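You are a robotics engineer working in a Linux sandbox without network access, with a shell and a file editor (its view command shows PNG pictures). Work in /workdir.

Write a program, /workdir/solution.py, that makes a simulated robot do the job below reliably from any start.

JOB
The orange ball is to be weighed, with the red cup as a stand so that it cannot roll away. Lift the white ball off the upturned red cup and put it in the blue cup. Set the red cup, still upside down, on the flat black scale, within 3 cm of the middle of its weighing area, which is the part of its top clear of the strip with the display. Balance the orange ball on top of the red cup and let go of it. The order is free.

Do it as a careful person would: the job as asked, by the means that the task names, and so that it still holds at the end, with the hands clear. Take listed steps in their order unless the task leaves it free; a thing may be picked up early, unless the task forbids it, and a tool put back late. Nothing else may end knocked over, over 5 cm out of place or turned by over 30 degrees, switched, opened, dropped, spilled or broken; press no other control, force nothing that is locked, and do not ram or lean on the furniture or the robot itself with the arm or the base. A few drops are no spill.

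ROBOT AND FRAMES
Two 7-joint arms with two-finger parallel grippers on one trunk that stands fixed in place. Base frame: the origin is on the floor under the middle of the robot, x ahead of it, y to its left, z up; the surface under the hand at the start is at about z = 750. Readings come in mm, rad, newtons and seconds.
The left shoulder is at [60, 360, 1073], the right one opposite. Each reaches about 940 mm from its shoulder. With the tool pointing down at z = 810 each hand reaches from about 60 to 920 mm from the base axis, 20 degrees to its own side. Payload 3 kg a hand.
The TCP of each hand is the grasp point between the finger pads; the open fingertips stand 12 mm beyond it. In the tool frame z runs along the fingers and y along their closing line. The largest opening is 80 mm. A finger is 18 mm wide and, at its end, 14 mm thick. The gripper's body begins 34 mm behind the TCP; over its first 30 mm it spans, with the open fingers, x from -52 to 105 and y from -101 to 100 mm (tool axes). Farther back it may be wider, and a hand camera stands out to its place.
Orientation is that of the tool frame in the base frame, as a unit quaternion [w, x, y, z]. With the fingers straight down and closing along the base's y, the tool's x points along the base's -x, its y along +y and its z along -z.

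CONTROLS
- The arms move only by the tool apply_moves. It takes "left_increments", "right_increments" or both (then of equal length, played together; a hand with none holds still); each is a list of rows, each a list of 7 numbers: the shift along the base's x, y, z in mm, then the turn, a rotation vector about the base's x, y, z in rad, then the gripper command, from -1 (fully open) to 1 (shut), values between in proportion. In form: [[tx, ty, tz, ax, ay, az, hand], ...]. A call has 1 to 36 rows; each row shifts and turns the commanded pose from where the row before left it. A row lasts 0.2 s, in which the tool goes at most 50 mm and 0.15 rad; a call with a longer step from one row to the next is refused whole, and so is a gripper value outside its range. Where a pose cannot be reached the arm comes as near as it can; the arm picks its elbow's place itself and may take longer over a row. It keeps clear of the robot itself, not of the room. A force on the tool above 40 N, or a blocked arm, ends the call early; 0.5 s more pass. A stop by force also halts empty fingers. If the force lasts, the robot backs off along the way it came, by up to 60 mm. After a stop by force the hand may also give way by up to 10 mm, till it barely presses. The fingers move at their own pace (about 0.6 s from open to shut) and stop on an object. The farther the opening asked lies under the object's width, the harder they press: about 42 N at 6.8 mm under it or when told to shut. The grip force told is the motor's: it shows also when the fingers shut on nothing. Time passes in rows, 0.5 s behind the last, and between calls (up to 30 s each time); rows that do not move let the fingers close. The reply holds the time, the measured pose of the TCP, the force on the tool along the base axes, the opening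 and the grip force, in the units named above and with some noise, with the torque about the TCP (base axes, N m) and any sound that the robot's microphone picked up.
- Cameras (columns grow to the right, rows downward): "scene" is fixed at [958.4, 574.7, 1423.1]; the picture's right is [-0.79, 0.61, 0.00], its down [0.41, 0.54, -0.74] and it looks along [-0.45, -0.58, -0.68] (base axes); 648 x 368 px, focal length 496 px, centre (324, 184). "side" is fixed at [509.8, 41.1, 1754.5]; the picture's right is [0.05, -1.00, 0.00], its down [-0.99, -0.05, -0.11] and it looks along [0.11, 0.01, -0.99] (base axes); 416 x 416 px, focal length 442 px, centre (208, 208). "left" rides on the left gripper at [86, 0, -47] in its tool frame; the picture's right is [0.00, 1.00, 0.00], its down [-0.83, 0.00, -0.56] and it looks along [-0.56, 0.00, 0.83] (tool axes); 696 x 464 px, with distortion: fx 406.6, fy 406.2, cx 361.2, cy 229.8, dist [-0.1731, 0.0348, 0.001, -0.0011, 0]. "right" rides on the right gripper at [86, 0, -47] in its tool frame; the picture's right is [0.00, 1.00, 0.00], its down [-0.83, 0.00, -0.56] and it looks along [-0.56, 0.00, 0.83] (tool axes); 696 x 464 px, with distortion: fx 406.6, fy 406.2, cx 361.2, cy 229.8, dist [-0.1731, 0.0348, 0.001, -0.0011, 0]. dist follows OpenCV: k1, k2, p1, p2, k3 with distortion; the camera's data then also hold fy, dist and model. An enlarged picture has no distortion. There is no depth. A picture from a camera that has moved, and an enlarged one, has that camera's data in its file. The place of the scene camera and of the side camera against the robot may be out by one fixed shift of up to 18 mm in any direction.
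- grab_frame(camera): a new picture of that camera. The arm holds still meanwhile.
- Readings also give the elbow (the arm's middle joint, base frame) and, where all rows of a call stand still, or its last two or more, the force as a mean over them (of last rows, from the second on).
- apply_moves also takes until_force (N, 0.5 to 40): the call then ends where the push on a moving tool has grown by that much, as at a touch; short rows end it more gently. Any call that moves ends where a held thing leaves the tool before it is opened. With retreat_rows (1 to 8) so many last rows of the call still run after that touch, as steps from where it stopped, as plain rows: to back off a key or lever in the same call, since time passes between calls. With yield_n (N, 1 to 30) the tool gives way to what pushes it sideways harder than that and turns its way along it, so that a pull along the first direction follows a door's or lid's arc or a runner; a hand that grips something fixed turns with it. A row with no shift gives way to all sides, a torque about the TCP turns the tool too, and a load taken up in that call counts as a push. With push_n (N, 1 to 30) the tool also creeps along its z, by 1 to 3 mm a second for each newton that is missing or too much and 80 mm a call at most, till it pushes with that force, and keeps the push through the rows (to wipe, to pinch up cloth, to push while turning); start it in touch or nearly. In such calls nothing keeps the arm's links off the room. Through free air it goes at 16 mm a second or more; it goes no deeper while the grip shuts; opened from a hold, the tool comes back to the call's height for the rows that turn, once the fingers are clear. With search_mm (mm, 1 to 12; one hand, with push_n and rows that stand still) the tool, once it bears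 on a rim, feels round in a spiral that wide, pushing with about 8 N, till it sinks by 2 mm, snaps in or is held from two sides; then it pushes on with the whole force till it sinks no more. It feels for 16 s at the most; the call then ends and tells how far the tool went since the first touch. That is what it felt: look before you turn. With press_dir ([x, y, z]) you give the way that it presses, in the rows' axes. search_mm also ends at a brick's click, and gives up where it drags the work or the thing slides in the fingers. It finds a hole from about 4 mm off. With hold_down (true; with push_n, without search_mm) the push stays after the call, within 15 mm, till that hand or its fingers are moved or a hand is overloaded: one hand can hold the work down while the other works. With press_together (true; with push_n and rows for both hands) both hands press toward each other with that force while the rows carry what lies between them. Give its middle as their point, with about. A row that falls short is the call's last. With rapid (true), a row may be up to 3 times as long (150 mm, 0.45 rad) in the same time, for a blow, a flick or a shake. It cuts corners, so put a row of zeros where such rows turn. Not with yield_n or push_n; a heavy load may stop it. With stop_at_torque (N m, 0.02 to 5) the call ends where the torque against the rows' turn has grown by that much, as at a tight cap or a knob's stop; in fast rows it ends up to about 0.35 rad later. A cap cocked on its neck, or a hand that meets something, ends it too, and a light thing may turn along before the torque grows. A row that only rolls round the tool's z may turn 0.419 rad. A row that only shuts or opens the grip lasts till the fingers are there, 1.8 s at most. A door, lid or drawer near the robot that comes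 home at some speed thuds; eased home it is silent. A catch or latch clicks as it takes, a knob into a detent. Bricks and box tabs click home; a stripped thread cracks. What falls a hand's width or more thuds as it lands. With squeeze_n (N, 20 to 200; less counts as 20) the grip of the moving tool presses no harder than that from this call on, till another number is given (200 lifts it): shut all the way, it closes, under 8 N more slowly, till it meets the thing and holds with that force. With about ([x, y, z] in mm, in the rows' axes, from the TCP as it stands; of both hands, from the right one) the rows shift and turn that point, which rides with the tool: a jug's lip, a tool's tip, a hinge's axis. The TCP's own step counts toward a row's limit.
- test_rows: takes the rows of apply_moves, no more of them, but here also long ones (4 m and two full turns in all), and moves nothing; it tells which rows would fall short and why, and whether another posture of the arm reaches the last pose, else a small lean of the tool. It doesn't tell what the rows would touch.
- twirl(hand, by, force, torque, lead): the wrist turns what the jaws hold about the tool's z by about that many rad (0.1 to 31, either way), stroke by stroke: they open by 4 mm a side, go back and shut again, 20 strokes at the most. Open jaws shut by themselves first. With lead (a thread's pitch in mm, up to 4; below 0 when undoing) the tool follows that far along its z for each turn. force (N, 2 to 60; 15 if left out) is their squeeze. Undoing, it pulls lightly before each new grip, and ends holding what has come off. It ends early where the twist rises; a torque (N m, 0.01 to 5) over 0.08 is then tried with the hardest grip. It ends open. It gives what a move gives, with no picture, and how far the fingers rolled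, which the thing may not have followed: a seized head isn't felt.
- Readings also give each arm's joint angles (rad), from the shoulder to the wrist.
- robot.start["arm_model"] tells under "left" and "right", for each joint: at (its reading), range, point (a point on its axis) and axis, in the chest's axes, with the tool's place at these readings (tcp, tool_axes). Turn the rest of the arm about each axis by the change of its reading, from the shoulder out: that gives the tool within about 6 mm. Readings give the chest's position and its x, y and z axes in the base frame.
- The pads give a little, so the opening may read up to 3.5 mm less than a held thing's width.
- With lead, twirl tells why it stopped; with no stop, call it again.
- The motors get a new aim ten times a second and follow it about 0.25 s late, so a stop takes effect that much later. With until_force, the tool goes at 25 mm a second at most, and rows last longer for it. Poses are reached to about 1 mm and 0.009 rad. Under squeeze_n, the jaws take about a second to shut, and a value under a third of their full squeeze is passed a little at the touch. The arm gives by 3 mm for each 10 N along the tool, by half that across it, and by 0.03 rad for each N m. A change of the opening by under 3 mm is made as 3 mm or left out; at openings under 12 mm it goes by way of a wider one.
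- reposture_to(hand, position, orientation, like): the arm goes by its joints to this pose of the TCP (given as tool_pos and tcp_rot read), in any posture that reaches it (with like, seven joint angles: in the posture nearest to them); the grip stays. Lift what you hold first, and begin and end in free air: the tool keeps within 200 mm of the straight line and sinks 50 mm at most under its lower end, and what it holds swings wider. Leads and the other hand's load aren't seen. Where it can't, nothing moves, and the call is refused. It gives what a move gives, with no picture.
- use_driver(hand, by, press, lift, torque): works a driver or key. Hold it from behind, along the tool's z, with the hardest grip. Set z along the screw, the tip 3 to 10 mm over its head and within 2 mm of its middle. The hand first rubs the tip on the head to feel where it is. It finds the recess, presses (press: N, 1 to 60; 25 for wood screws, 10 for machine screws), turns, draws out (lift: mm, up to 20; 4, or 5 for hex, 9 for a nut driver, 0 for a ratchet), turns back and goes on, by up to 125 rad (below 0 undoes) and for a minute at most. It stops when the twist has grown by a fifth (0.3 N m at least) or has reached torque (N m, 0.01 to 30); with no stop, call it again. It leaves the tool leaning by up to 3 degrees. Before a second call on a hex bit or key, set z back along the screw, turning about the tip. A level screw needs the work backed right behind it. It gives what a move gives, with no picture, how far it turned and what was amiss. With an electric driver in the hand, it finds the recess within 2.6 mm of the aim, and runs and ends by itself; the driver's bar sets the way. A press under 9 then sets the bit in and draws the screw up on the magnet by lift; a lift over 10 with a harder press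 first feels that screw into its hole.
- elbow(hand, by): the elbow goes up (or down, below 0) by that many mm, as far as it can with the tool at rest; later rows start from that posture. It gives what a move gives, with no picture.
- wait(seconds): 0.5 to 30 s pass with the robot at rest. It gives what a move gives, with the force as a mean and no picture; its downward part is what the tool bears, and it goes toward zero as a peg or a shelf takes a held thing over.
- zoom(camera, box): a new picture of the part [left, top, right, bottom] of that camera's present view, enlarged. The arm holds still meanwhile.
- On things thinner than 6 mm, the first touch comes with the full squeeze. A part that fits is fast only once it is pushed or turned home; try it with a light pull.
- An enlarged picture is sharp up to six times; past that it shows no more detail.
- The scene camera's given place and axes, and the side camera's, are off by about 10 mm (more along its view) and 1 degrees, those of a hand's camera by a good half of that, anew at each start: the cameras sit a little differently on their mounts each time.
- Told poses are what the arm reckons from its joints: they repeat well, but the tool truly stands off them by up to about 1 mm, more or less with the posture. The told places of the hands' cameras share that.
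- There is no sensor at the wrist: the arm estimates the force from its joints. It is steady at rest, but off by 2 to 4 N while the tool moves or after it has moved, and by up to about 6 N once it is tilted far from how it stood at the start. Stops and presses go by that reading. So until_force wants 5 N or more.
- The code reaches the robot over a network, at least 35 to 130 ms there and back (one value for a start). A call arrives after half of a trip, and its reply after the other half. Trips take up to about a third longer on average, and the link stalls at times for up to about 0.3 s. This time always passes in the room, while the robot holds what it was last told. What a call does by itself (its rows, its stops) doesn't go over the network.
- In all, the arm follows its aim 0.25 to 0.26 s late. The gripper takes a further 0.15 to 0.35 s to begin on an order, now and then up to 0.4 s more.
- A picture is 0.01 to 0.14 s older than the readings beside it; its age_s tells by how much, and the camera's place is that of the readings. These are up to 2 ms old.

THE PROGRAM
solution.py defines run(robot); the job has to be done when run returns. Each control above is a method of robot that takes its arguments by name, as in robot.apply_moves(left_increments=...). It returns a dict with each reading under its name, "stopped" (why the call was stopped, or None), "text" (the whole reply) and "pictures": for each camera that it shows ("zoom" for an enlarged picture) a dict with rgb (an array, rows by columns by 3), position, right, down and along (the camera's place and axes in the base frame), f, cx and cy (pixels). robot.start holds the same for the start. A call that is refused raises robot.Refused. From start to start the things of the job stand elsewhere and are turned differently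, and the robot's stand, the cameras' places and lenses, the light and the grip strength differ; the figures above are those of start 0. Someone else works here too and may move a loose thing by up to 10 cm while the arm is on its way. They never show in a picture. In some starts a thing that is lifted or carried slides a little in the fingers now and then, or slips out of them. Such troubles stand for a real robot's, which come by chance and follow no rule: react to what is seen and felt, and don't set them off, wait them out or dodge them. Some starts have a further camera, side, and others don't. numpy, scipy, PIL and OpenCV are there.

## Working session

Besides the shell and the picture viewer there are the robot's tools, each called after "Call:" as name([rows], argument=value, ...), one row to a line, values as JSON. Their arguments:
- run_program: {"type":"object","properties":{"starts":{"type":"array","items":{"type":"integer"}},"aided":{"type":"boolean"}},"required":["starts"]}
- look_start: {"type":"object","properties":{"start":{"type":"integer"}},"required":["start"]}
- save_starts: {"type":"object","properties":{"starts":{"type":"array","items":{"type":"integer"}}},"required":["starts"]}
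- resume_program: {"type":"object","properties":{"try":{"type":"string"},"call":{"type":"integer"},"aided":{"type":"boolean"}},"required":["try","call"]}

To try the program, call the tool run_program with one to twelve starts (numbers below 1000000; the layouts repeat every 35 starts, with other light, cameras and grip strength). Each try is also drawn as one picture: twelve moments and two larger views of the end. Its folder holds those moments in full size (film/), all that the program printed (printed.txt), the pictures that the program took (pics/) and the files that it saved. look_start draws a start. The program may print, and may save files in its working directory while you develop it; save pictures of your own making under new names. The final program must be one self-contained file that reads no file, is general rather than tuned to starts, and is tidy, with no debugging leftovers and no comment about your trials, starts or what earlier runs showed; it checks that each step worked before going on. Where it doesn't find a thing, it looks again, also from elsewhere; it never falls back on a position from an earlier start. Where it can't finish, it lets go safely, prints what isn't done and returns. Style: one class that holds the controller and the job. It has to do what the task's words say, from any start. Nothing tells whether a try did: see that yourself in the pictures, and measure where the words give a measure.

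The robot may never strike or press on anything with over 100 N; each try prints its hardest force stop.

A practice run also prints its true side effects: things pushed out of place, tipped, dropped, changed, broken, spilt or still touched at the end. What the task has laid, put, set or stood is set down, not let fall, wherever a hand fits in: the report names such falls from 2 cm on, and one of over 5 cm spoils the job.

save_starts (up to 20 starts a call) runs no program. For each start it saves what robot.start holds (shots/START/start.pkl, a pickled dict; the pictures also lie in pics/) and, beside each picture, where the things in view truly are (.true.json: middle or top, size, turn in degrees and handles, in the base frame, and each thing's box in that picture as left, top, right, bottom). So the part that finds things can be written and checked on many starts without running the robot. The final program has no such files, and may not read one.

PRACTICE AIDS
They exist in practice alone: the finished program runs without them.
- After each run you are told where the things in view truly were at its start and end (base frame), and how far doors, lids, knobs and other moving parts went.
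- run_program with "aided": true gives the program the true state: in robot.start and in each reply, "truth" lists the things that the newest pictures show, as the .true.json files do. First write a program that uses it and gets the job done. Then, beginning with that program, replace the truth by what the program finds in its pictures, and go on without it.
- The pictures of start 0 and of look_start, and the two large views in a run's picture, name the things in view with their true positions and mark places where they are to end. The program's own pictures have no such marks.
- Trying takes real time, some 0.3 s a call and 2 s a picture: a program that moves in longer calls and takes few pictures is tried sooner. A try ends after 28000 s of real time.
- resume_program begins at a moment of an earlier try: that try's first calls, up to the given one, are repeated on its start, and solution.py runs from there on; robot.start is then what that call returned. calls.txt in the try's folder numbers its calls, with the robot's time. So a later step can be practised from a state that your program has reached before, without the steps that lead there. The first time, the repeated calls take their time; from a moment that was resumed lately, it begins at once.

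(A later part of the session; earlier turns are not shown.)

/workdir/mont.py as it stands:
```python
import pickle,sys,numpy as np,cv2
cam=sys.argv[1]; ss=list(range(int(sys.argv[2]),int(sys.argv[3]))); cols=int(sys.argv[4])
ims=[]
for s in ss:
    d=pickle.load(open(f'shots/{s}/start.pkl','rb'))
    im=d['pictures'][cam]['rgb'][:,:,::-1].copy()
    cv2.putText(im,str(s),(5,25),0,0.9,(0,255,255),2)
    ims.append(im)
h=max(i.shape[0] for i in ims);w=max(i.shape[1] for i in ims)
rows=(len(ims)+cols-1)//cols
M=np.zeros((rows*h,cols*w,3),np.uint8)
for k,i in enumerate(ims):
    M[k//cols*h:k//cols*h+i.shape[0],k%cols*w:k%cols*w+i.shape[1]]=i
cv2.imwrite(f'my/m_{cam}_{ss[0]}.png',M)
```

View /workdir/my/m_scene_0.png

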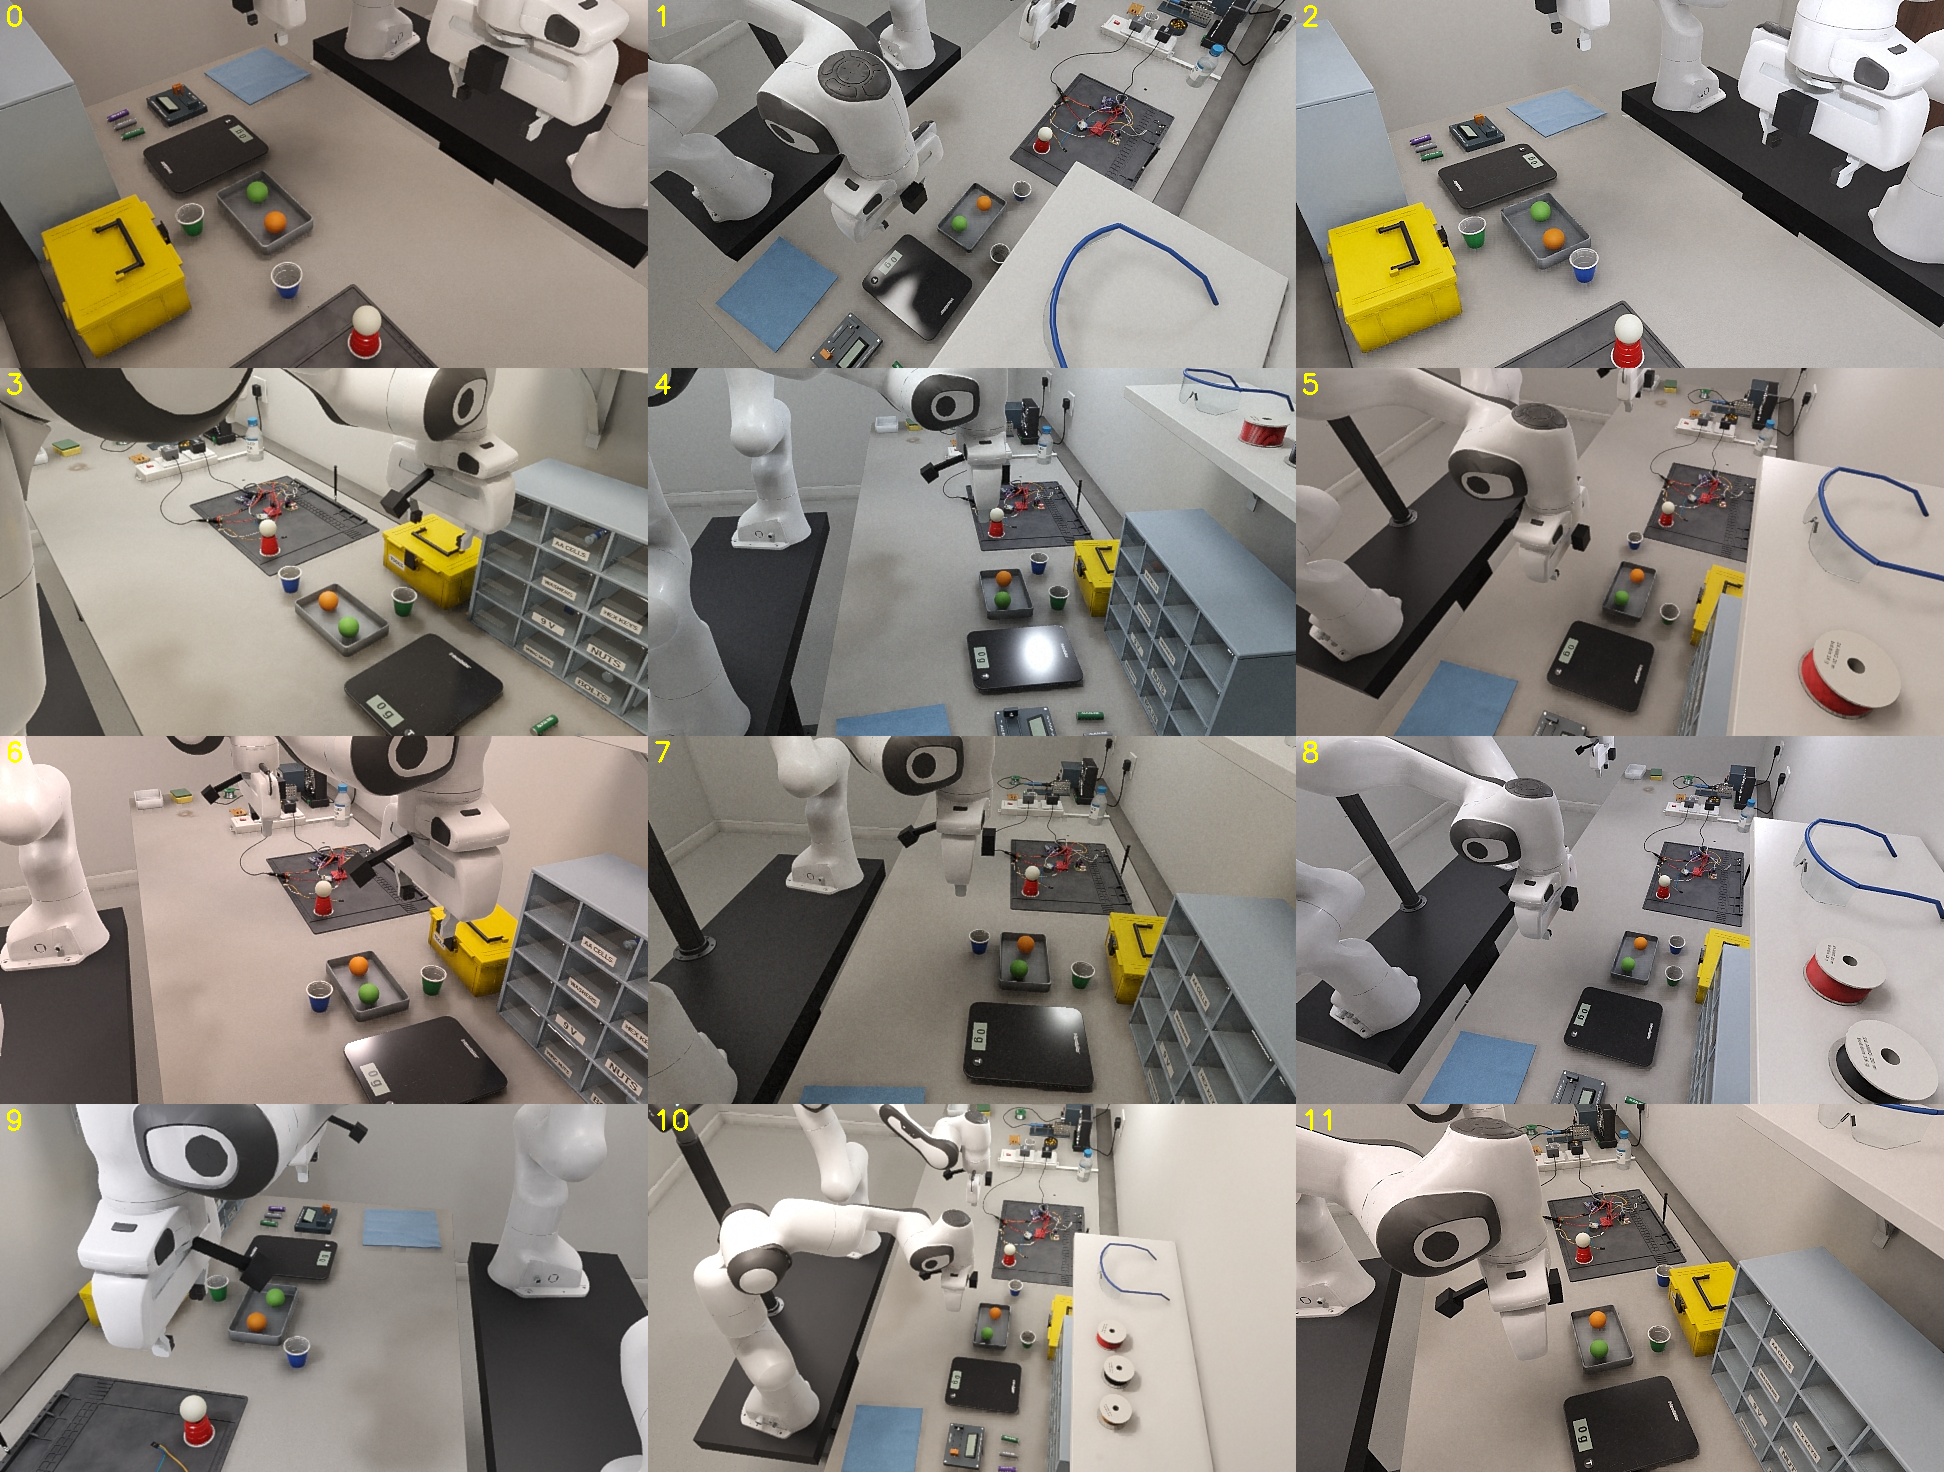

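```bash
cd /workdir; cat > tab.py <<'E'
import json,glob,pickle,numpy as np
allo={}
for s in range(35):
    th={}
    for f in sorted(glob.glob(f'shots/{s}/pics/*.true.json')):
        for t in json.load(open(f))['things']:
            p=t.get('centre',t.get('top'))
            th[(t['name'],tuple(p))]=t
    d=pickle.load(open(f'shots/{s}/start.pkl','rb'))
    red=[p for (n,p) in th if n=='upturned red cup']
    pan=[(p,t['yaw']) for (n,p),t in th.items() if n=='bench scale pan']
    cups=[p[:2] for (n,p),t in th.items() if n=='small plastic cup' and t['tilt']==0]
    balls=[p[:2] for (n,p),t in th.items() if n=='table tennis ball' and p[2]<800]
    I=lambda a:np.array(a).astype(int).tolist()
    print(s,len(d['pictures']),'L',I(d['left_tool_pos']),'R',I(d['right_tool_pos']),'red',I(red),'pan',I(pan[0][0]) if pan else None,pan[0][1] if pan else None,'cups',I(cups),'balls',I(balls), np.round(d['left_tcp_rot'],1), np.round(d['right_tcp_rot'],1))
    if red:
      for (n,p),t in th.items():
        if not any(k in n for k in ('ball','cup','bench scale')):
            allo.setdefault(n,set()).add((int(p[0]-red[0][0]+687),int(p[1]-red[0][1]+320),int(p[2]),str(t.get('size')),t.get('yaw')))
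for n,v in allo.items(): print(n,v)
E
python3 tab.py; python3 mont.py left 0 12 3; python3 mont.py right 0 12 3
```

```text
0 4 L [522, 328, 1108] R [529, -143, 1026] red [[687, 320, 796]] pan [678, -210, 768] -90.0 cups [[722, 173], [780, -40]] balls [[665, 55], [648, -30]] [0. 0. 1. 0.] [0. 0. 1. 0.]
1 4 L [551, 326, 1073] R [589, -215, 1087] red [[637, 270, 796]] pan [628, -260, 768] -90.0 cups [[676, 92]] balls [[615, 5], [598, -80]] [0. 0. 1. 0.] [0. 0. 1. 0.]
2 4 L [515, 357, 1094] R [548, -110, 1100] red [[687, 270, 796]] pan [678, -260, 768] -90.0 cups [[655, 96]] balls [[665, 5], [648, -80]] [0. 0. 1. 0.] [ 0. -0.  1.  0.]
3 4 L [551, 271, 1110] R [653, -215, 1031] red [[637, 270, 796]] pan [628, -260, 768] -90.0 cups [[594, 112], [730, -90]] balls [[615, 5], [598, -80]] [0. 0. 1. 0.] [0. 0. 1. 0.]
4 4 L [597, 301, 1078] R [579, -170, 1077] red [[687, 270, 796]] pan [678, -260, 768] -90.0 cups [[767, 62]] balls [[665, 5], [648, -80]] [0. 0. 1. 0.] [0. 0. 1. 0.]
5 4 L [527, 371, 1096] R [562, -188, 1037] red [[687, 270, 796]] pan [678, -260, 768] -90.0 cups [[619, 131], [780, -90]] balls [[665, 5], [648, -80]] [ 0.  0.  1. -0.] [ 0. -0.  1. -0.]
6 4 L [480, 214, 1028] R [569, -271, 1075] red [[637, 270, 796]] pan [628, -260, 768] -90.0 cups [[507, -57]] balls [[615, 5]] [0. 0. 1. 0.] [0. 0. 1. 0.]
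7 4 L [430, 319, 1053] R [481, -68, 1023] red [[637, 320, 796]] pan [628, -210, 768] -90.0 cups [[507, 51], [730, -40]] balls [[615, 55], [598, -30]] [0. 0. 1. 0.] [0. 0. 1. 0.]
8 4 L [344, 669, 1013] R [513, -194, 1038] red [[687, 270, 796]] pan [678, -260, 768] -90.0 cups [[770, 25], [780, -90]] balls [[665, 5], [648, -80]] [0. 0. 1. 0.] [0. 0. 1. 0.]
9 4 L [570, 308, 1087] R [531, -191, 1055] red [[637, 220, 796]] pan [628, -310, 768] -90.0 cups [[515, 29]] balls [[615, -45], [598, -130]] [0. 0. 1. 0.] [0. 0. 1. 0.]
10 4 L [509, 345, 1043] R [520, -82, 1029] red [[637, 320, 796]] pan [628, -210, 768] -90.0 cups [[672, 173], [730, -40]] balls [[615, 55], [598, -30]] [0. 0. 1. 0.] [0. 0. 1. 0.]
11 4 L [496, 396, 1008] R [520, -157, 1019] red [[687, 320, 796]] pan [678, -210, 768] -90.0 cups [[869, 161]] balls [[665, 55], [648, -30]] [0. 0. 1. 0.] [0. 0. 1. 0.]
12 4 L [569, 265, 1011] R [610, -180, 1109] red [[737, 220, 796]] pan [728, -310, 768] -90.0 cups [[862, 60]] balls [[715, -45]] [0. 0. 1. 0.] [-0.  0.  1.  0.]
13 4 L [448, 309, 1115] R [640, -131, 1065] red [[637, 270, 796]] pan [628, -260, 768] -90.0 cups [[606, 108], [730, -90]] balls [[615, 5], [598, -80]] [0. 0. 1. 0.] [0. 0. 1. 0.]
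14 4 L [497, 392, 1049] R [567, -163, 1031] red [[737, 320, 796]] pan [728, -210, 768] -90.0 cups [[862, 160]] balls [[715, 55], [698, -30]] [0. 0. 1. 0.] [ 0. -0.  1. -0.]
15 4 L [542, 304, 1056] R [663, -187, 1099] red [[687, 270, 796]] pan [678, -260, 768] -90.0 cups [[535, 1]] balls [[665, 5], [648, -80]] [0. 0. 1. 0.] [0. 0. 1. 0.]
16 4 L [309, 696, 1035] R [573, -153, 1078] red [[687, 320, 796]] pan [678, -210, 768] -90.0 cups [[843, 164], [780, -40]] balls [[665, 55], [648, -30]] [ 0.  0.  1. -0.] [0. 0. 1. 0.]
17 4 L [588, 335, 1064] R [538, -147, 1013] red [[687, 320, 796]] pan [678, -210, 768] -90.0 cups [[814, 146]] balls [[665, 55], [648, -30]] [0. 0. 1. 0.] [0. 0. 1. 0.]
18 4 L [504, 264, 1009] R [600, -136, 1085] red [[687, 270, 796]] pan [678, -260, 768] -90.0 cups [[808, 123]] balls [[665, 5], [648, -80]] [-0.  0.  1. -0.] [-0.  0.  1.  0.]
19 4 L [586, 337, 1007] R [406, -57, 1068] red [[637, 320, 796]] pan [628, -210, 768] -90.0 cups [[760, 170]] balls [[615, 55]] [ 0. -0.  1. -0.] [ 0. -0.  1.  0.]
20 4 L [319, 690, 1010] R [582, -155, 1076] red [[687, 320, 796]] pan [678, -210, 768] -90.0 cups [[786, 94], [780, -40]] balls [[665, 55], [648, -30]] [-0.  0.  1.  0.] [0. 0. 1. 0.]
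21 4 L [624, 231, 1090] R [616, -251, 1041] red [[637, 220, 796]] pan [628, -310, 768] -90.0 cups [[703, 62], [730, -140]] balls [[615, -45], [598, -130]] [0. 0. 1. 0.] [0. 0. 1. 0.]
22 4 L [544, 262, 1064] R [615, -225, 1013] red [[687, 270, 796]] pan [678, -260, 768] -90.0 cups [[665, 115], [780, -90]] balls [[665, 5], [648, -80]] [ 0.  0.  1. -0.] [-0.  0.  1.  0.]
23 4 L [544, 279, 1097] R [640, -196, 1077] red [[637, 270, 796]] pan [628, -260, 768] -90.0 cups [[750, 43]] balls [[615, 5], [598, -80]] [0. 0. 1. 0.] [ 0. -0.  1.  0.]
24 4 L [492, 354, 1007] R [486, -164, 1028] red [[687, 270, 796]] pan [678, -260, 768] -90.0 cups [[621, 112]] balls [[665, 5], [648, -80]] [0. 0. 1. 0.] [0. 0. 1. 0.]
25 4 L [599, 359, 1035] R [654, -201, 1102] red [[687, 320, 796]] pan [678, -210, 768] -90.0 cups [[743, 169]] balls [[665, 55]] [ 0. -0.  1.  0.] [-0.  0.  1.  0.]
26 4 L [487, 293, 1088] R [593, -177, 1106] red [[637, 270, 796]] pan [628, -260, 768] -90.0 cups [[745, 68]] balls [[615, 5], [598, -80]] [-0. -0.  1. -0.] [0. 0. 1. 0.]
27 4 L [506, 361, 1006] R [519, -105, 1114] red [[737, 320, 796]] pan [728, -210, 768] -90.0 cups [[881, 166]] balls [[715, 55]] [0. 0. 1. 0.] [0. 0. 1. 0.]
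28 4 L [490, 239, 1047] R [488, -187, 1064] red [[637, 270, 796]] pan [628, -260, 768] -90.0 cups [[478, 3]] balls [[615, 5], [598, -80]] [0. 0. 1. 0.] [0. 0. 1. 0.]
29 4 L [583, 303, 1077] R [622, -182, 1095] red [[637, 320, 796]] pan [628, -210, 768] -90.0 cups [[743, 77]] balls [[615, 55]] [0. 0. 1. 0.] [0. 0. 1. 0.]
30 4 L [445, 739, 1008] R [490, -234, 1058] red [[687, 220, 796]] pan [678, -310, 768] -90.0 cups [[783, 17]] balls [[665, -45], [648, -130]] [0. 0. 1. 0.] [0. 0. 1. 0.]
31 4 L [572, 279, 1083] R [493, -148, 1091] red [[687, 220, 796]] pan [678, -310, 768] -90.0 cups [[745, 83]] balls [[665, -45], [648, -130]] [-0.  0.  1.  0.] [-0.  0.  1.  0.]
32 4 L [438, 747, 1011] R [594, -241, 1016] red [[687, 220, 796]] pan [678, -310, 768] -90.0 cups [[604, 50], [780, -140]] balls [[665, -45], [648, -130]] [0. 0. 1. 0.] [0. 0. 1. 0.]
33 4 L [614, 312, 1033] R [617, -164, 1089] red [[687, 270, 796]] pan [678, -260, 768] -90.0 cups [[672, 108]] balls [[665, 5]] [0. 0. 1. 0.] [0. 0. 1. 0.]
34 4 L [522, 325, 1099] R [633, -115, 1064] red [[637, 320, 796]] pan [628, -210, 768] -90.0 cups [[500, 126], [730, -40]] balls [[615, 55], [598, -30]] [0. 0. 1. 0.] [0. 0. 1. 0.]
battery tester {(630, -410, 767, '[120.0, 100.0, 35.0]', -90.0)}
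yellow link wire {(681, 406, 755, 'None', None)}
battery tester slider {(608, -441, 779, 'None', None)}
tool box clasp {(841, 9, 825, 'None', None)}
white return wire {(689, 427, 754, 'None', None)}
top left parts cabinet drawer {(937, -189, 998, 'None', None), (937, -190, 998, 'None', None)}
top second parts cabinet drawer {(937, -286, 998, 'None', None), (937, -287, 998, 'None', None)}
motor shaft {(739, 452, 778, 'None', None), (739, 451, 778, 'None', None)}
aa battery {(939, -288, 988, '[50.0, 14.0, 15.0]', 0.0)}
second left parts cabinet drawer {(937, -190, 925, 'None', None), (937, -189, 925, 'None', None)}
taped wire joint {(641, 496, 755, '[40.0, 17.0, 7.0]', -104.0)}
barrel power plug {(620, 547, 761, '[10.0, 10.0, 42.0]', -124.0)}
barrel power jack {(646, 529, 760, '[14.0, 12.0, 37.0]', -124.0)}
red spare wire {(680, 534, 759, 'None', None)}
second second parts cabinet drawer {(937, -286, 925, 'None', None), (937, -287, 925, 'None', None)}
washer {(938, -287, 909, '[24.0, 24.0, 3.0]', 0.0)}
third left parts cabinet drawer {(937, -190, 852, 'None', None)}
three-wire connector {(749, 352, 753, '[14.0, 8.0, 2.0]', -18.0)}
spare wire connector {(643, 511, 753, '[14.0, 2.0, 2.0]', -148.0)}
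battery tester spring contact {(608, -373, 775, 'None', None)}
motor power cord {(613, 742, 758, 'None', None)}
cleaning cloth {(400, -418, 753, 'None', None)}
brown extension wire {(685, 531, 760, 'None', None)}
orange extension wire {(684, 533, 760, 'None', None)}
tool box handle {(900, 5, 846, 'None', None)}
tool box lid {(923, 4, 838, 'None', None)}
stepper motor {(748, 455, 762, '[42.0, 31.0, 19.0]', -70.0)}
taped wire splice {(768, 430, 753, '[15.0, 4.0, 3.0]', -134.0)}
green bus wire {(759, 459, 758, 'None', None)}
blue bus wire {(759, 458, 758, 'None', None), (759, 457, 758, 'None', None)}
red feed wire {(756, 479, 762, 'None', None)}
safety glasses {(982, -189, 1293, '[150.0, 150.0, 47.0]', -82.0)}
top third parts cabinet drawer {(937, -384, 998, 'None', None)}
bench power switch {(625, 950, 781, 'None', None)}
motor power adapter {(697, 944, 799, '[51.0, 46.0, 57.0]', -90.0)}
computer power adapter {(793, 944, 799, '[51.0, 46.0, 57.0]', -90.0)}
practice circuit board {(640, 1110, 758, '[70.0, 50.0, 17.0]', -84.0)}
```

View /workdir/my/m_left_0.png

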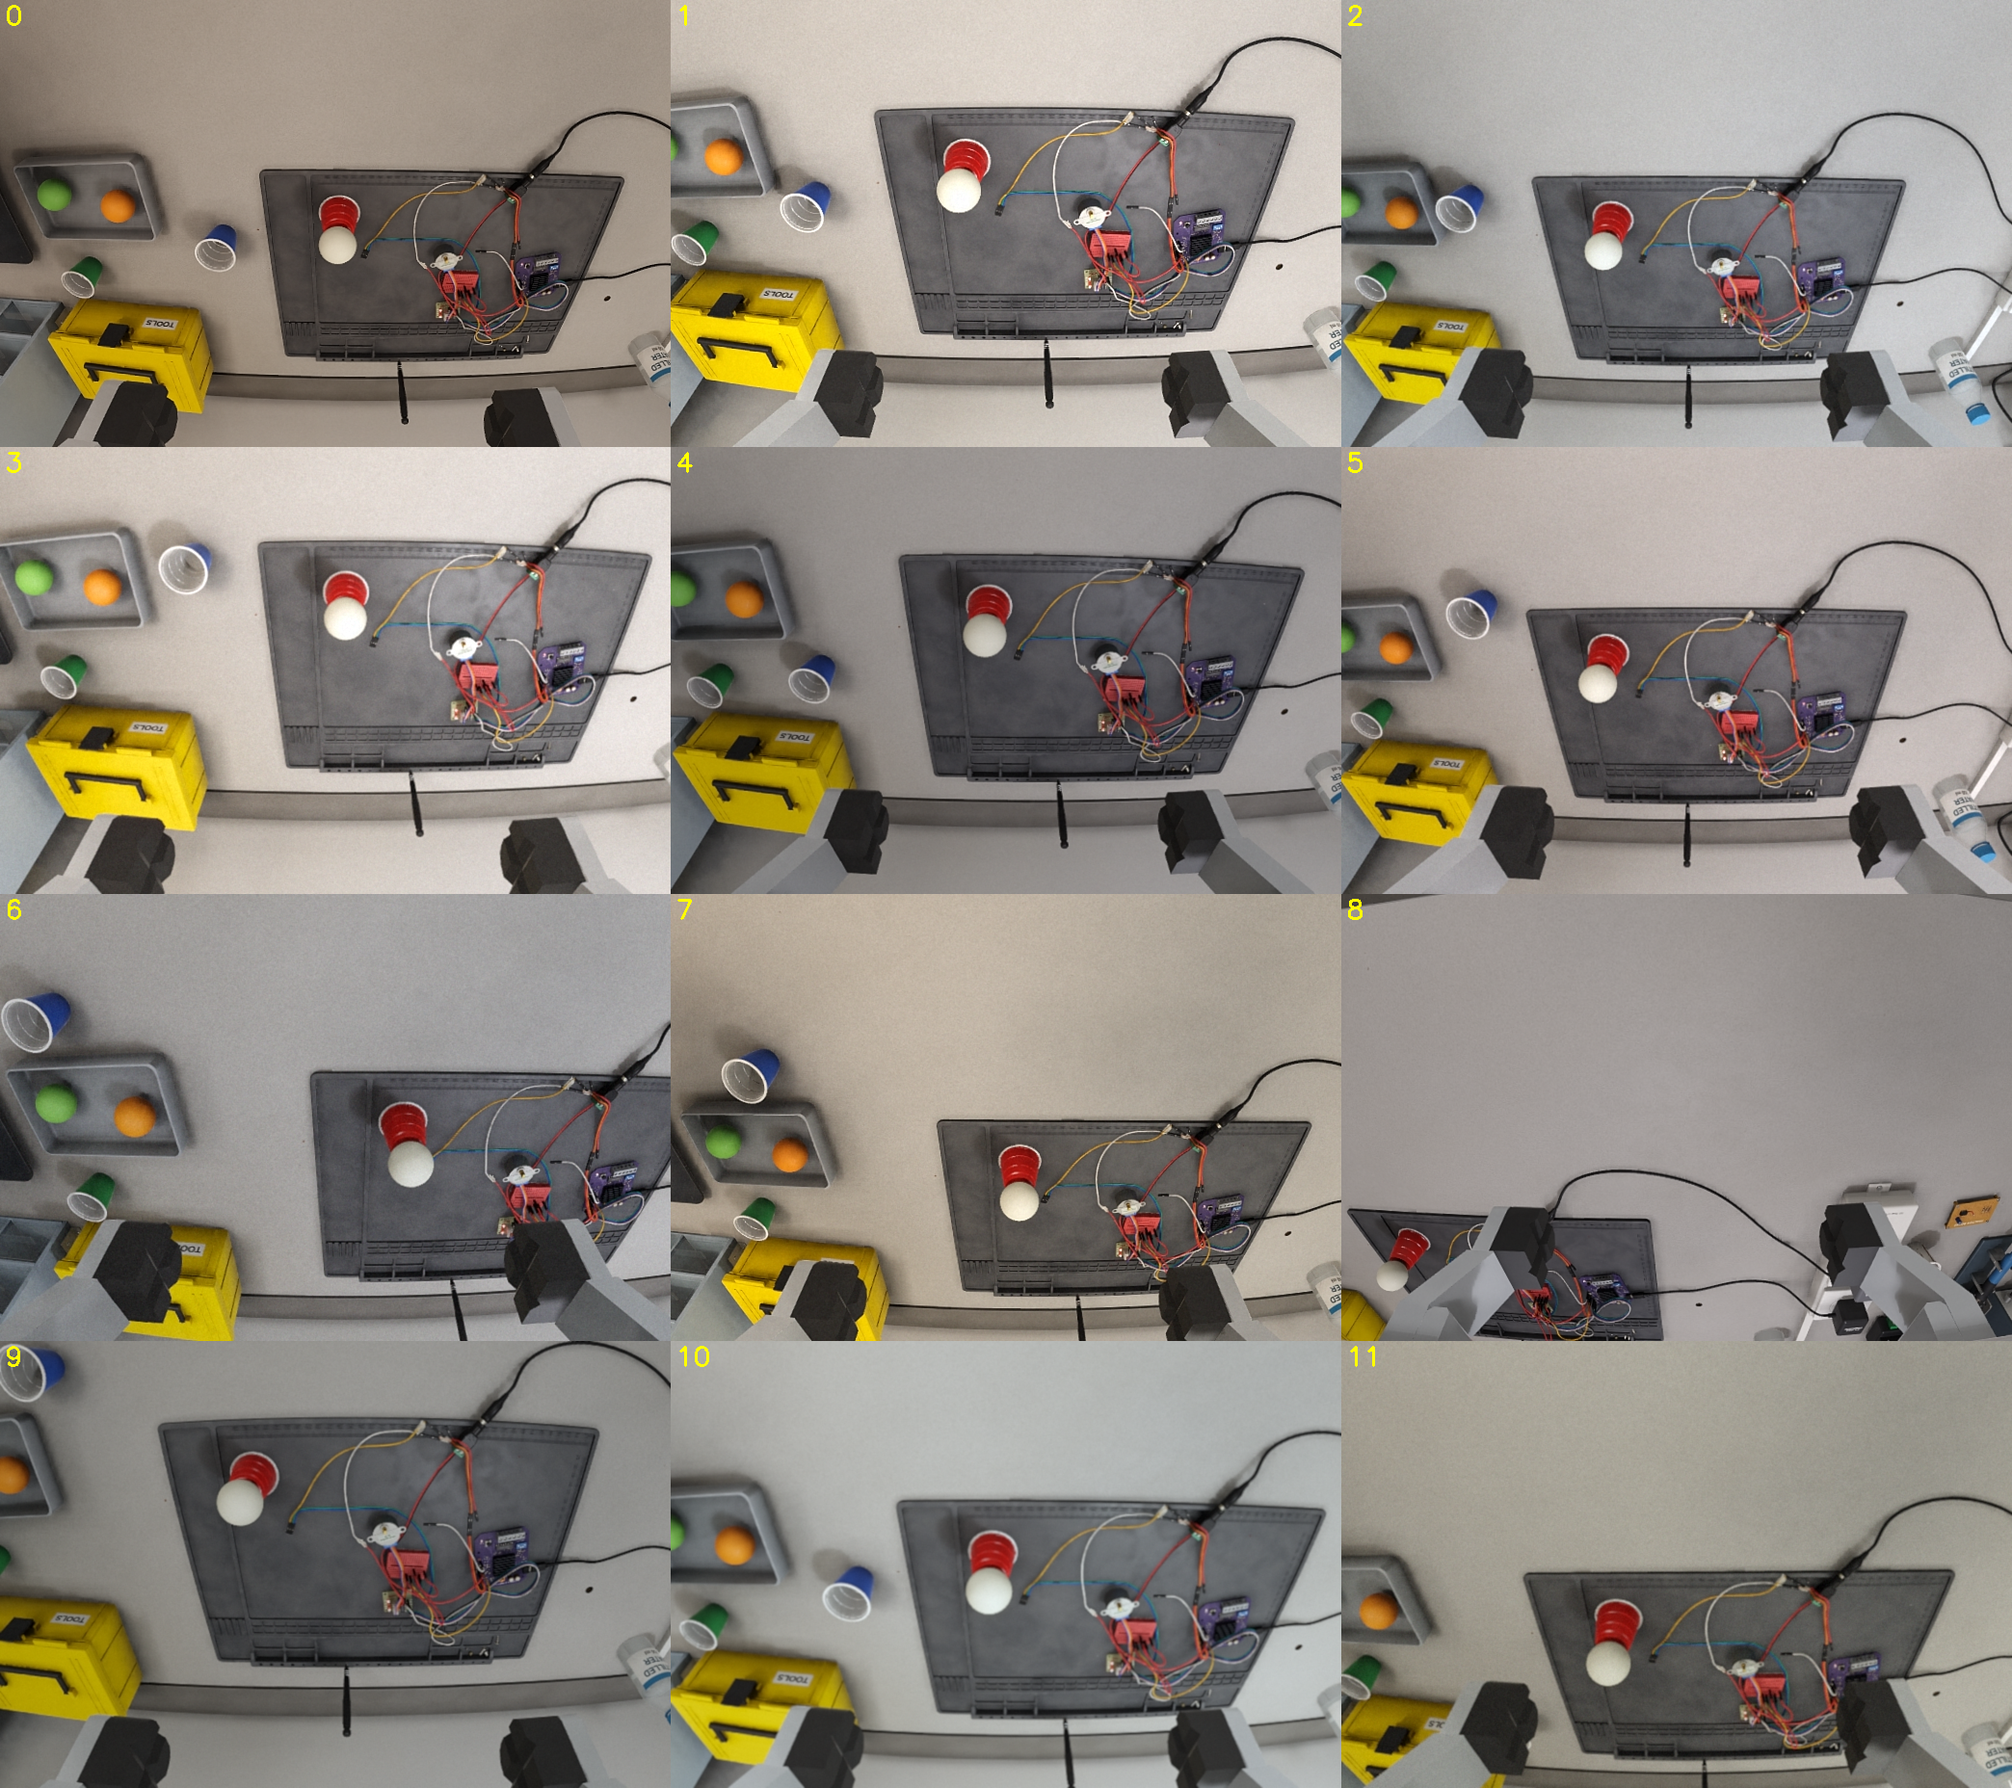

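View /workdir/my/m_right_0.png

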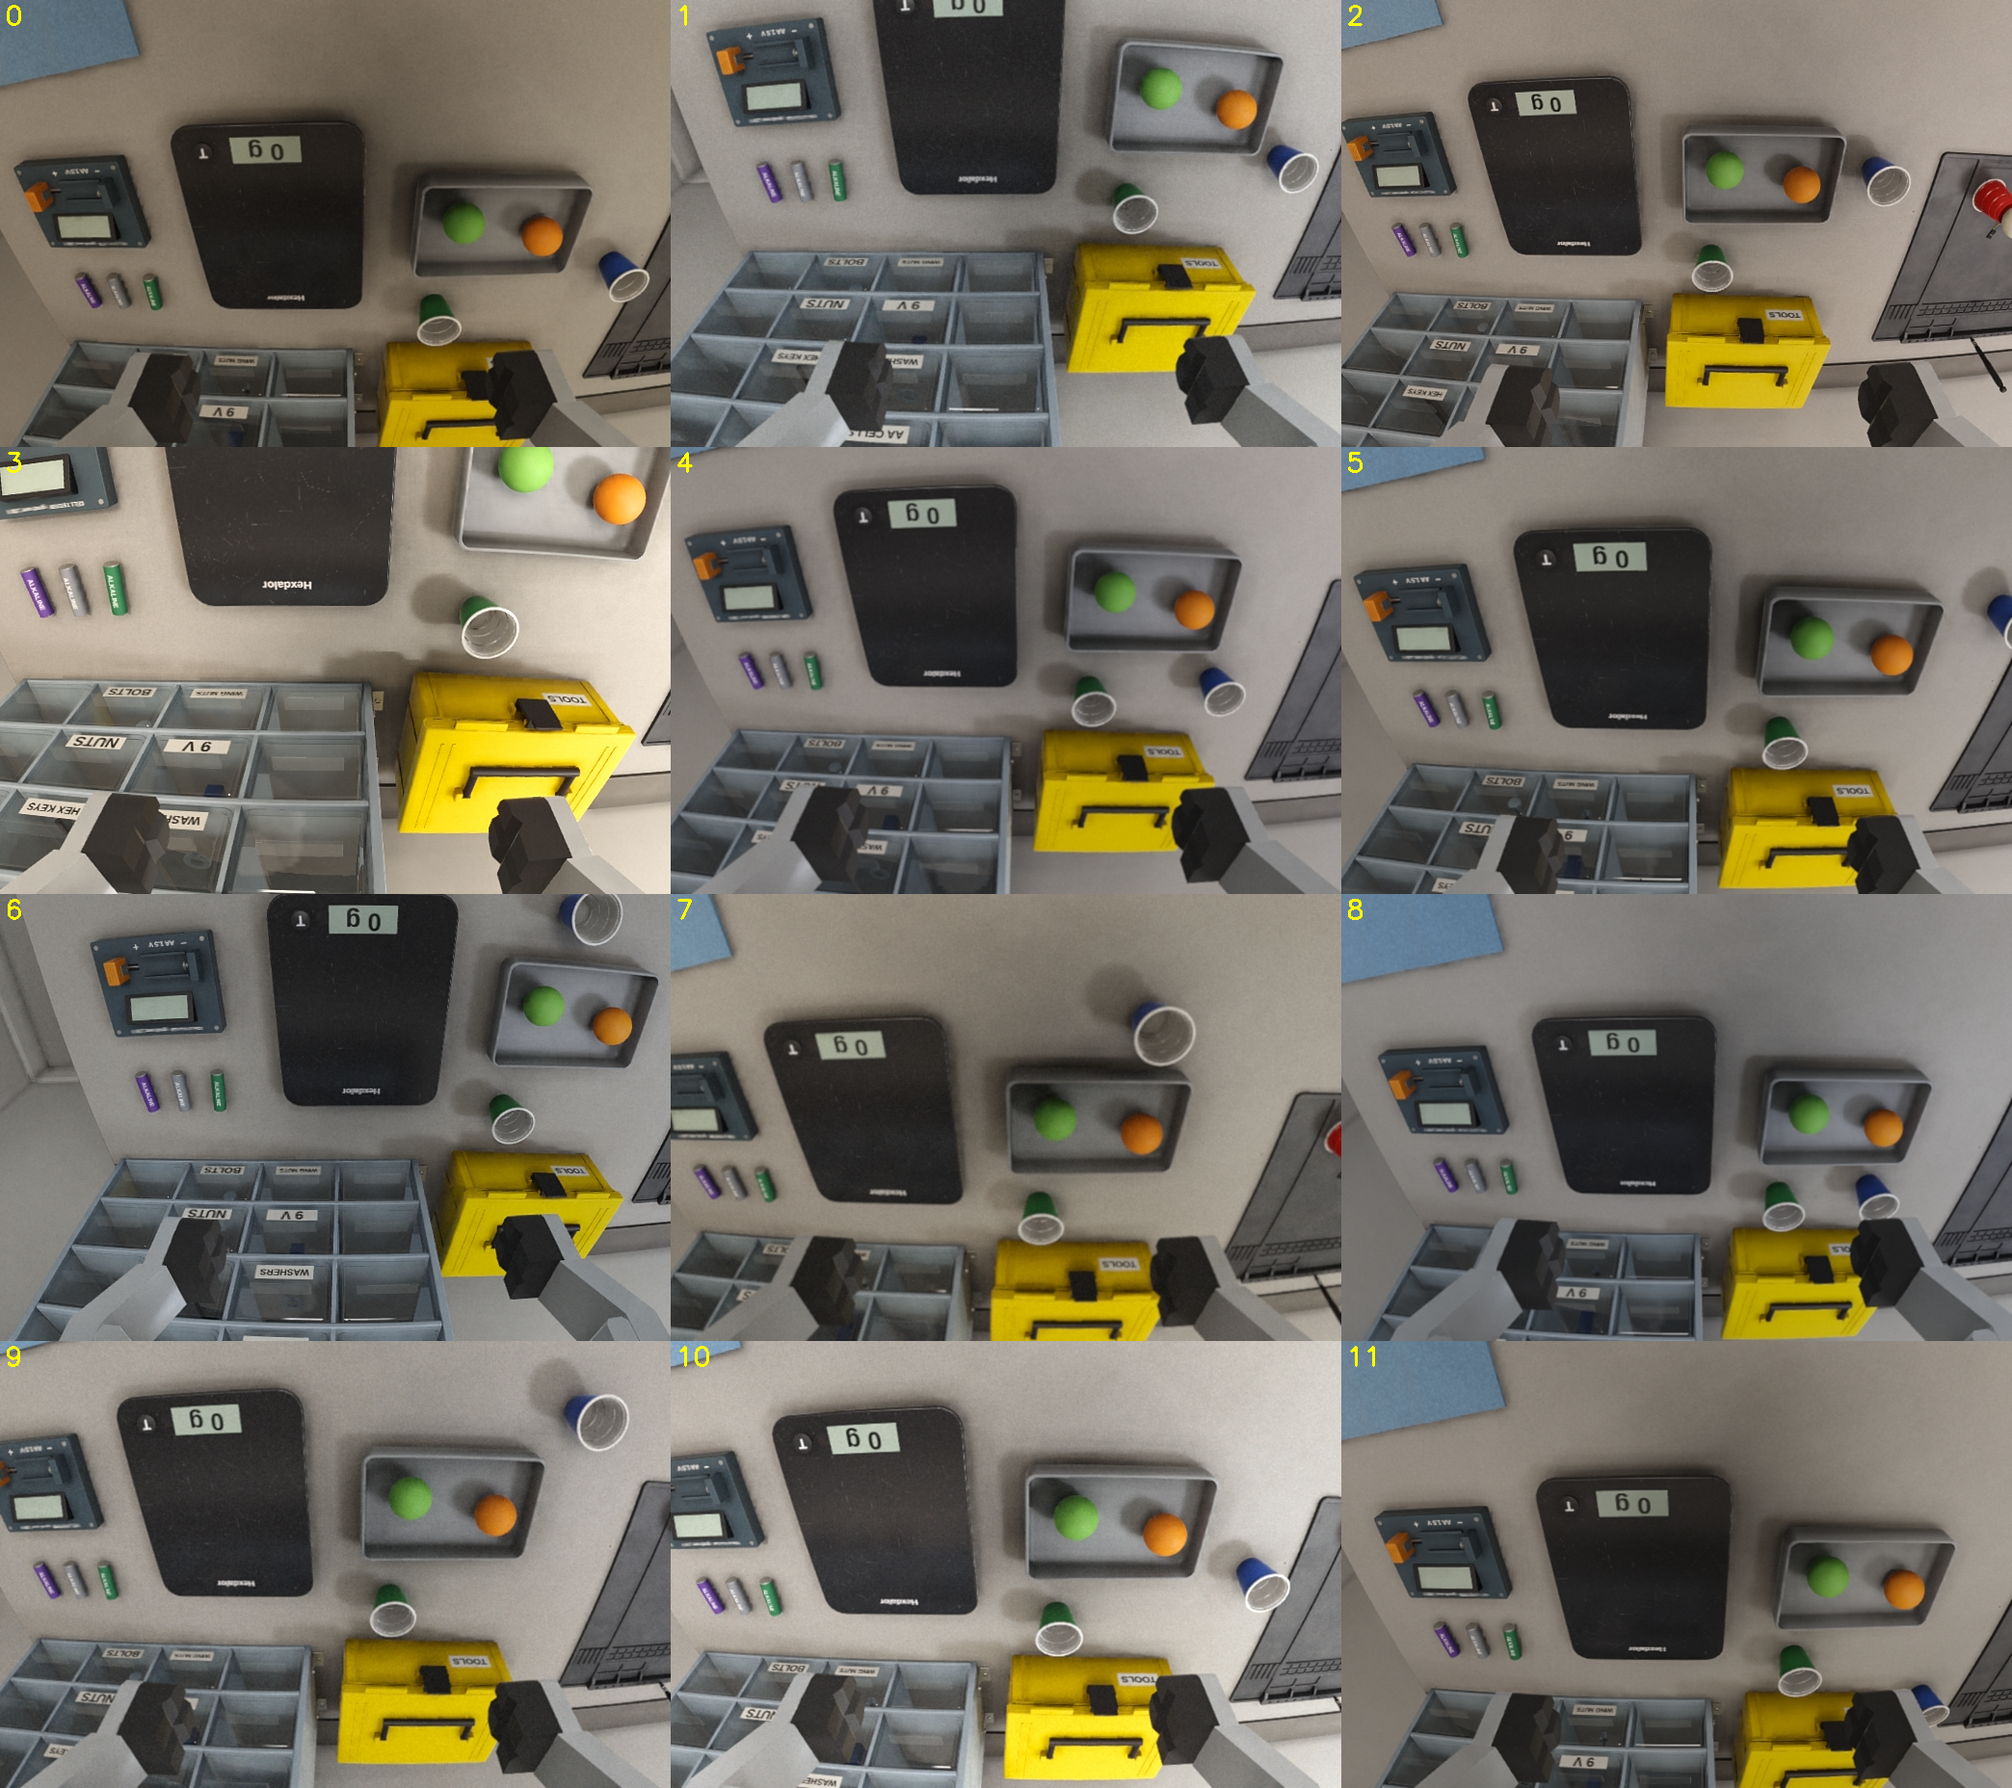

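```bash
cd /workdir; cat > cams.py <<'E'
import pickle,numpy as np
from scipy.spatial.transform import Rotation as Ro
for s in range(0,35):
    d=pickle.load(open(f'shots/{s}/start.pkl','rb'))
    o=f'{s:2d}'
    for h in ('left','right'):
        q=d[h+'_tcp_rot'];R=Ro.from_quat(q[1:]+q[:1]).as_matrix();p=d['pictures'][h]
        o+=f" {h[0]} {np.round(R.T@(p['position']-d[h+'_tool_pos'])).astype(int)} {np.round(R.T@p['along'],2)} f{p['f']:.0f} k{p['dist'][0]:.2f}"
    print(o,p['rgb'].shape,'side',np.round(d['pictures']['side']['position']).astype(int), int(d['pictures']['side']['f']))
E
python3 cams.py
cat > solution.py <<'E'
import numpy as np, time, pickle
def run(robot):
    r=robot.start
    print([k for k in dir(robot) if not k.startswith('_')])
    t=time.time()
    r=robot.apply_moves(left_increments=[[0,0,-20,0,0,0,-1]]*5)
    print(time.time()-t, list(r.keys()), list(r['pictures'].keys())); print(r['text'])
    r=robot.test_rows(left_increments=[[300,-200,-200,0,0,0,-1],[100,0,0,0,0,0,-1]])
    print({k:v for k,v in r.items()})
    r=robot.test_rows(left_increments=[[100,0,-100,0,0,0,-1]])
    print({k:v for k,v in r.items()})
    r=robot.grab_frame(camera='left'); print(list(r.keys()), r['text'], list(r['pictures'].keys()))
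    r=robot.zoom(camera='left',box=[280,150,440,330]); print(r['text'],{k:(v.shape if k=='rgb' else v) for k,v in r['pictures']['zoom'].items()})
    r=robot.zoom(camera='scene',box=[200,60,420,280]); print(r['text'],{k:(v.shape if k=='rgb' else v) for k,v in r['pictures']['zoom'].items()})
    r=robot.zoom(camera='scene',box=[310,130,390,200]); 
    print(r.get('truth') is not None)
E
```

```text
 0 l [ 86  -1 -47] [-0.56 -0.    0.83] f407 k-0.17 r [ 86   0 -48] [-0.56 -0.    0.83] f407 k-0.17 (464, 696, 3) side [ 510   41 1754] 441
 1 l [ 86   1 -47] [-0.56  0.    0.83] f407 k-0.17 r [ 86   1 -48] [-0.56 -0.    0.83] f407 k-0.17 (464, 696, 3) side [ 705   19 2110] 571
 2 l [ 85  -1 -47] [-0.56  0.    0.83] f407 k-0.17 r [ 86  -1 -48] [-0.56  0.    0.83] f407 k-0.17 (464, 696, 3) side [ 805  -65 1753] 484
 3 l [ 86   0 -47] [-0.56  0.    0.83] f407 k-0.17 r [ 86   1 -48] [-0.56 -0.    0.83] f407 k-0.17 (464, 696, 3) side [ 889   69 2053] 571
 4 l [ 87   0 -47] [-0.56  0.    0.83] f407 k-0.17 r [ 86   0 -48] [-0.56  0.    0.83] f407 k-0.17 (464, 696, 3) side [ 719 -202 1724] 413
 5 l [ 85   0 -47] [-0.56  0.    0.83] f407 k-0.17 r [ 85   0 -48] [-0.56  0.    0.83] f407 k-0.17 (464, 696, 3) side [ 769 -192 2115] 571
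 6 l [ 86   0 -47] [-0.56 -0.    0.83] f407 k-0.17 r [ 86  -1 -48] [-0.56 -0.    0.83] f407 k-0.17 (464, 696, 3) side [ 473  201 1757] 541
 7 l [ 86  -1 -47] [-0.56 -0.    0.83] f407 k-0.17 r [ 86   0 -48] [-0.56 -0.    0.83] f407 k-0.17 (464, 696, 3) side [ 590   24 1778] 441
 8 l [ 87   0 -46] [-0.56  0.    0.83] f407 k-0.17 r [ 86   0 -48] [-0.56  0.    0.83] f407 k-0.17 (464, 696, 3) side [ 422  193 1912] 571
 9 l [ 86  -1 -47] [-0.56  0.    0.83] f407 k-0.17 r [ 87   0 -48] [-0.56  0.    0.83] f407 k-0.17 (464, 696, 3) side [ 554 -143 1800] 413
10 l [ 86   1 -47] [-0.56  0.    0.83] f407 k-0.17 r [ 85   0 -48] [-0.56  0.    0.83] f407 k-0.17 (464, 696, 3) side [ 648  109 1747] 469
11 l [ 86   1 -47] [-0.56 -0.    0.83] f407 k-0.17 r [ 85   0 -48] [-0.56 -0.    0.83] f407 k-0.17 (464, 696, 3) side [ 838 -120 1718] 414
12 l [ 87   0 -47] [-0.56  0.    0.83] f407 k-0.17 r [ 86   0 -48] [-0.56 -0.    0.83] f407 k-0.17 (464, 696, 3) side [ 896  -11 1721] 456
13 l [ 85   1 -47] [-0.56  0.    0.83] f407 k-0.17 r [ 85   0 -48] [-0.56  0.    0.83] f407 k-0.17 (464, 696, 3) side [ 548  353 2061] 571
14 l [ 85   0 -47] [-0.56 -0.    0.83] f407 k-0.17 r [ 85   0 -48] [-0.56 -0.    0.83] f407 k-0.17 (464, 696, 3) side [ 877  -24 1736] 446
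15 l [ 85  -1 -47] [-0.56  0.    0.83] f407 k-0.17 r [ 86   0 -48] [-0.56 -0.    0.83] f407 k-0.17 (464, 696, 3) side [ 836 -112 1728] 453
16 l [ 86  -1 -47] [-0.56  0.    0.83] f407 k-0.17 r [ 86   0 -48] [-0.56  0.    0.83] f407 k-0.17 (464, 696, 3) side [ 822  282 1907] 349
17 l [ 85   0 -47] [-0.56  0.    0.83] f407 k-0.17 r [ 85   0 -48] [-0.56  0.    0.83] f407 k-0.17 (464, 696, 3) side [ 885  146 1693] 441
18 l [ 86   1 -47] [-0.56  0.    0.83] f407 k-0.17 r [ 85   0 -48] [-0.56  0.    0.83] f407 k-0.17 (464, 696, 3) side [ 560  291 1678] 538
19 l [ 85   1 -47] [-0.56 -0.    0.83] f407 k-0.17 r [ 85   0 -48] [-0.56 -0.    0.83] f407 k-0.17 (464, 696, 3) side [ 327  -35 1698] 455
20 l [ 85   0 -47] [-0.56 -0.    0.83] f407 k-0.17 r [ 85   0 -48] [-0.56 -0.    0.83] f407 k-0.17 (464, 696, 3) side [ 462  183 1909] 571
21 l [ 86   1 -47] [-0.56 -0.    0.83] f407 k-0.17 r [ 85   0 -48] [-0.56 -0.    0.83] f407 k-0.17 (464, 696, 3) side [ 714 -247 1718] 392
22 l [ 85   0 -47] [-0.56 -0.    0.83] f407 k-0.17 r [ 86   0 -48] [-0.56 -0.    0.83] f407 k-0.17 (464, 696, 3) side [ 631   67 1755] 461
23 l [ 85   0 -47] [-0.56  0.    0.83] f407 k-0.17 r [ 86  -1 -48] [-0.56  0.    0.83] f407 k-0.17 (464, 696, 3) side [ 743  176 1704] 454
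24 l [ 85   0 -47] [-0.56 -0.    0.83] f407 k-0.17 r [ 85  -1 -48] [-0.56 -0.    0.83] f407 k-0.17 (464, 696, 3) side [ 527  -58 1791] 490
25 l [ 85   0 -47] [-0.56 -0.    0.83] f407 k-0.17 r [ 85   0 -48] [-0.56  0.    0.83] f407 k-0.17 (464, 696, 3) side [ 754  -68 1739] 378
26 l [ 86   1 -47] [-0.56  0.    0.83] f407 k-0.17 r [ 85   0 -48] [-0.56  0.    0.83] f407 k-0.17 (464, 696, 3) side [ 498  250 1696] 559
27 l [ 86   1 -47] [-0.56 -0.    0.83] f407 k-0.17 r [ 85   0 -48] [-0.56 -0.    0.83] f407 k-0.17 (464, 696, 3) side [ 600 -130 1724] 446
28 l [ 85   0 -47] [-0.56 -0.    0.83] f407 k-0.17 r [ 85   0 -48] [-0.56 -0.    0.83] f407 k-0.17 (464, 696, 3) side [ 572   -1 1787] 416
29 l [ 86   0 -47] [-0.56 -0.    0.83] f407 k-0.17 r [ 86   1 -48] [-0.56 -0.    0.83] f407 k-0.17 (464, 696, 3) side [ 326    3 1706] 511
30 l [ 85   0 -47] [-0.56  0.    0.83] f407 k-0.17 r [ 85  -1 -48] [-0.56  0.    0.83] f407 k-0.17 (464, 696, 3) side [ 546  -53 1939] 529
31 l [ 86  -1 -47] [-0.56  0.    0.83] f407 k-0.17 r [ 86   0 -48] [-0.56 -0.    0.83] f407 k-0.17 (464, 696, 3) side [ 814   98 1726] 454
32 l [ 86   1 -47] [-0.56 -0.    0.83] f407 k-0.17 r [ 85   0 -48] [-0.56  0.    0.83] f407 k-0.17 (464, 696, 3) side [ 466  310 1977] 571
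33 l [ 86   0 -47] [-0.56  0.    0.83] f407 k-0.17 r [ 86   0 -48] [-0.56 -0.    0.83] f407 k-0.17 (464, 696, 3) side [ 717  124 1746] 445
34 l [ 87   0 -47] [-0.56  0.    0.83] f407 k-0.17 r [ 86   0 -48] [-0.56  0.    0.83] f407 k-0.17 (464, 696, 3) side [ 752  -92 1732] 430
```

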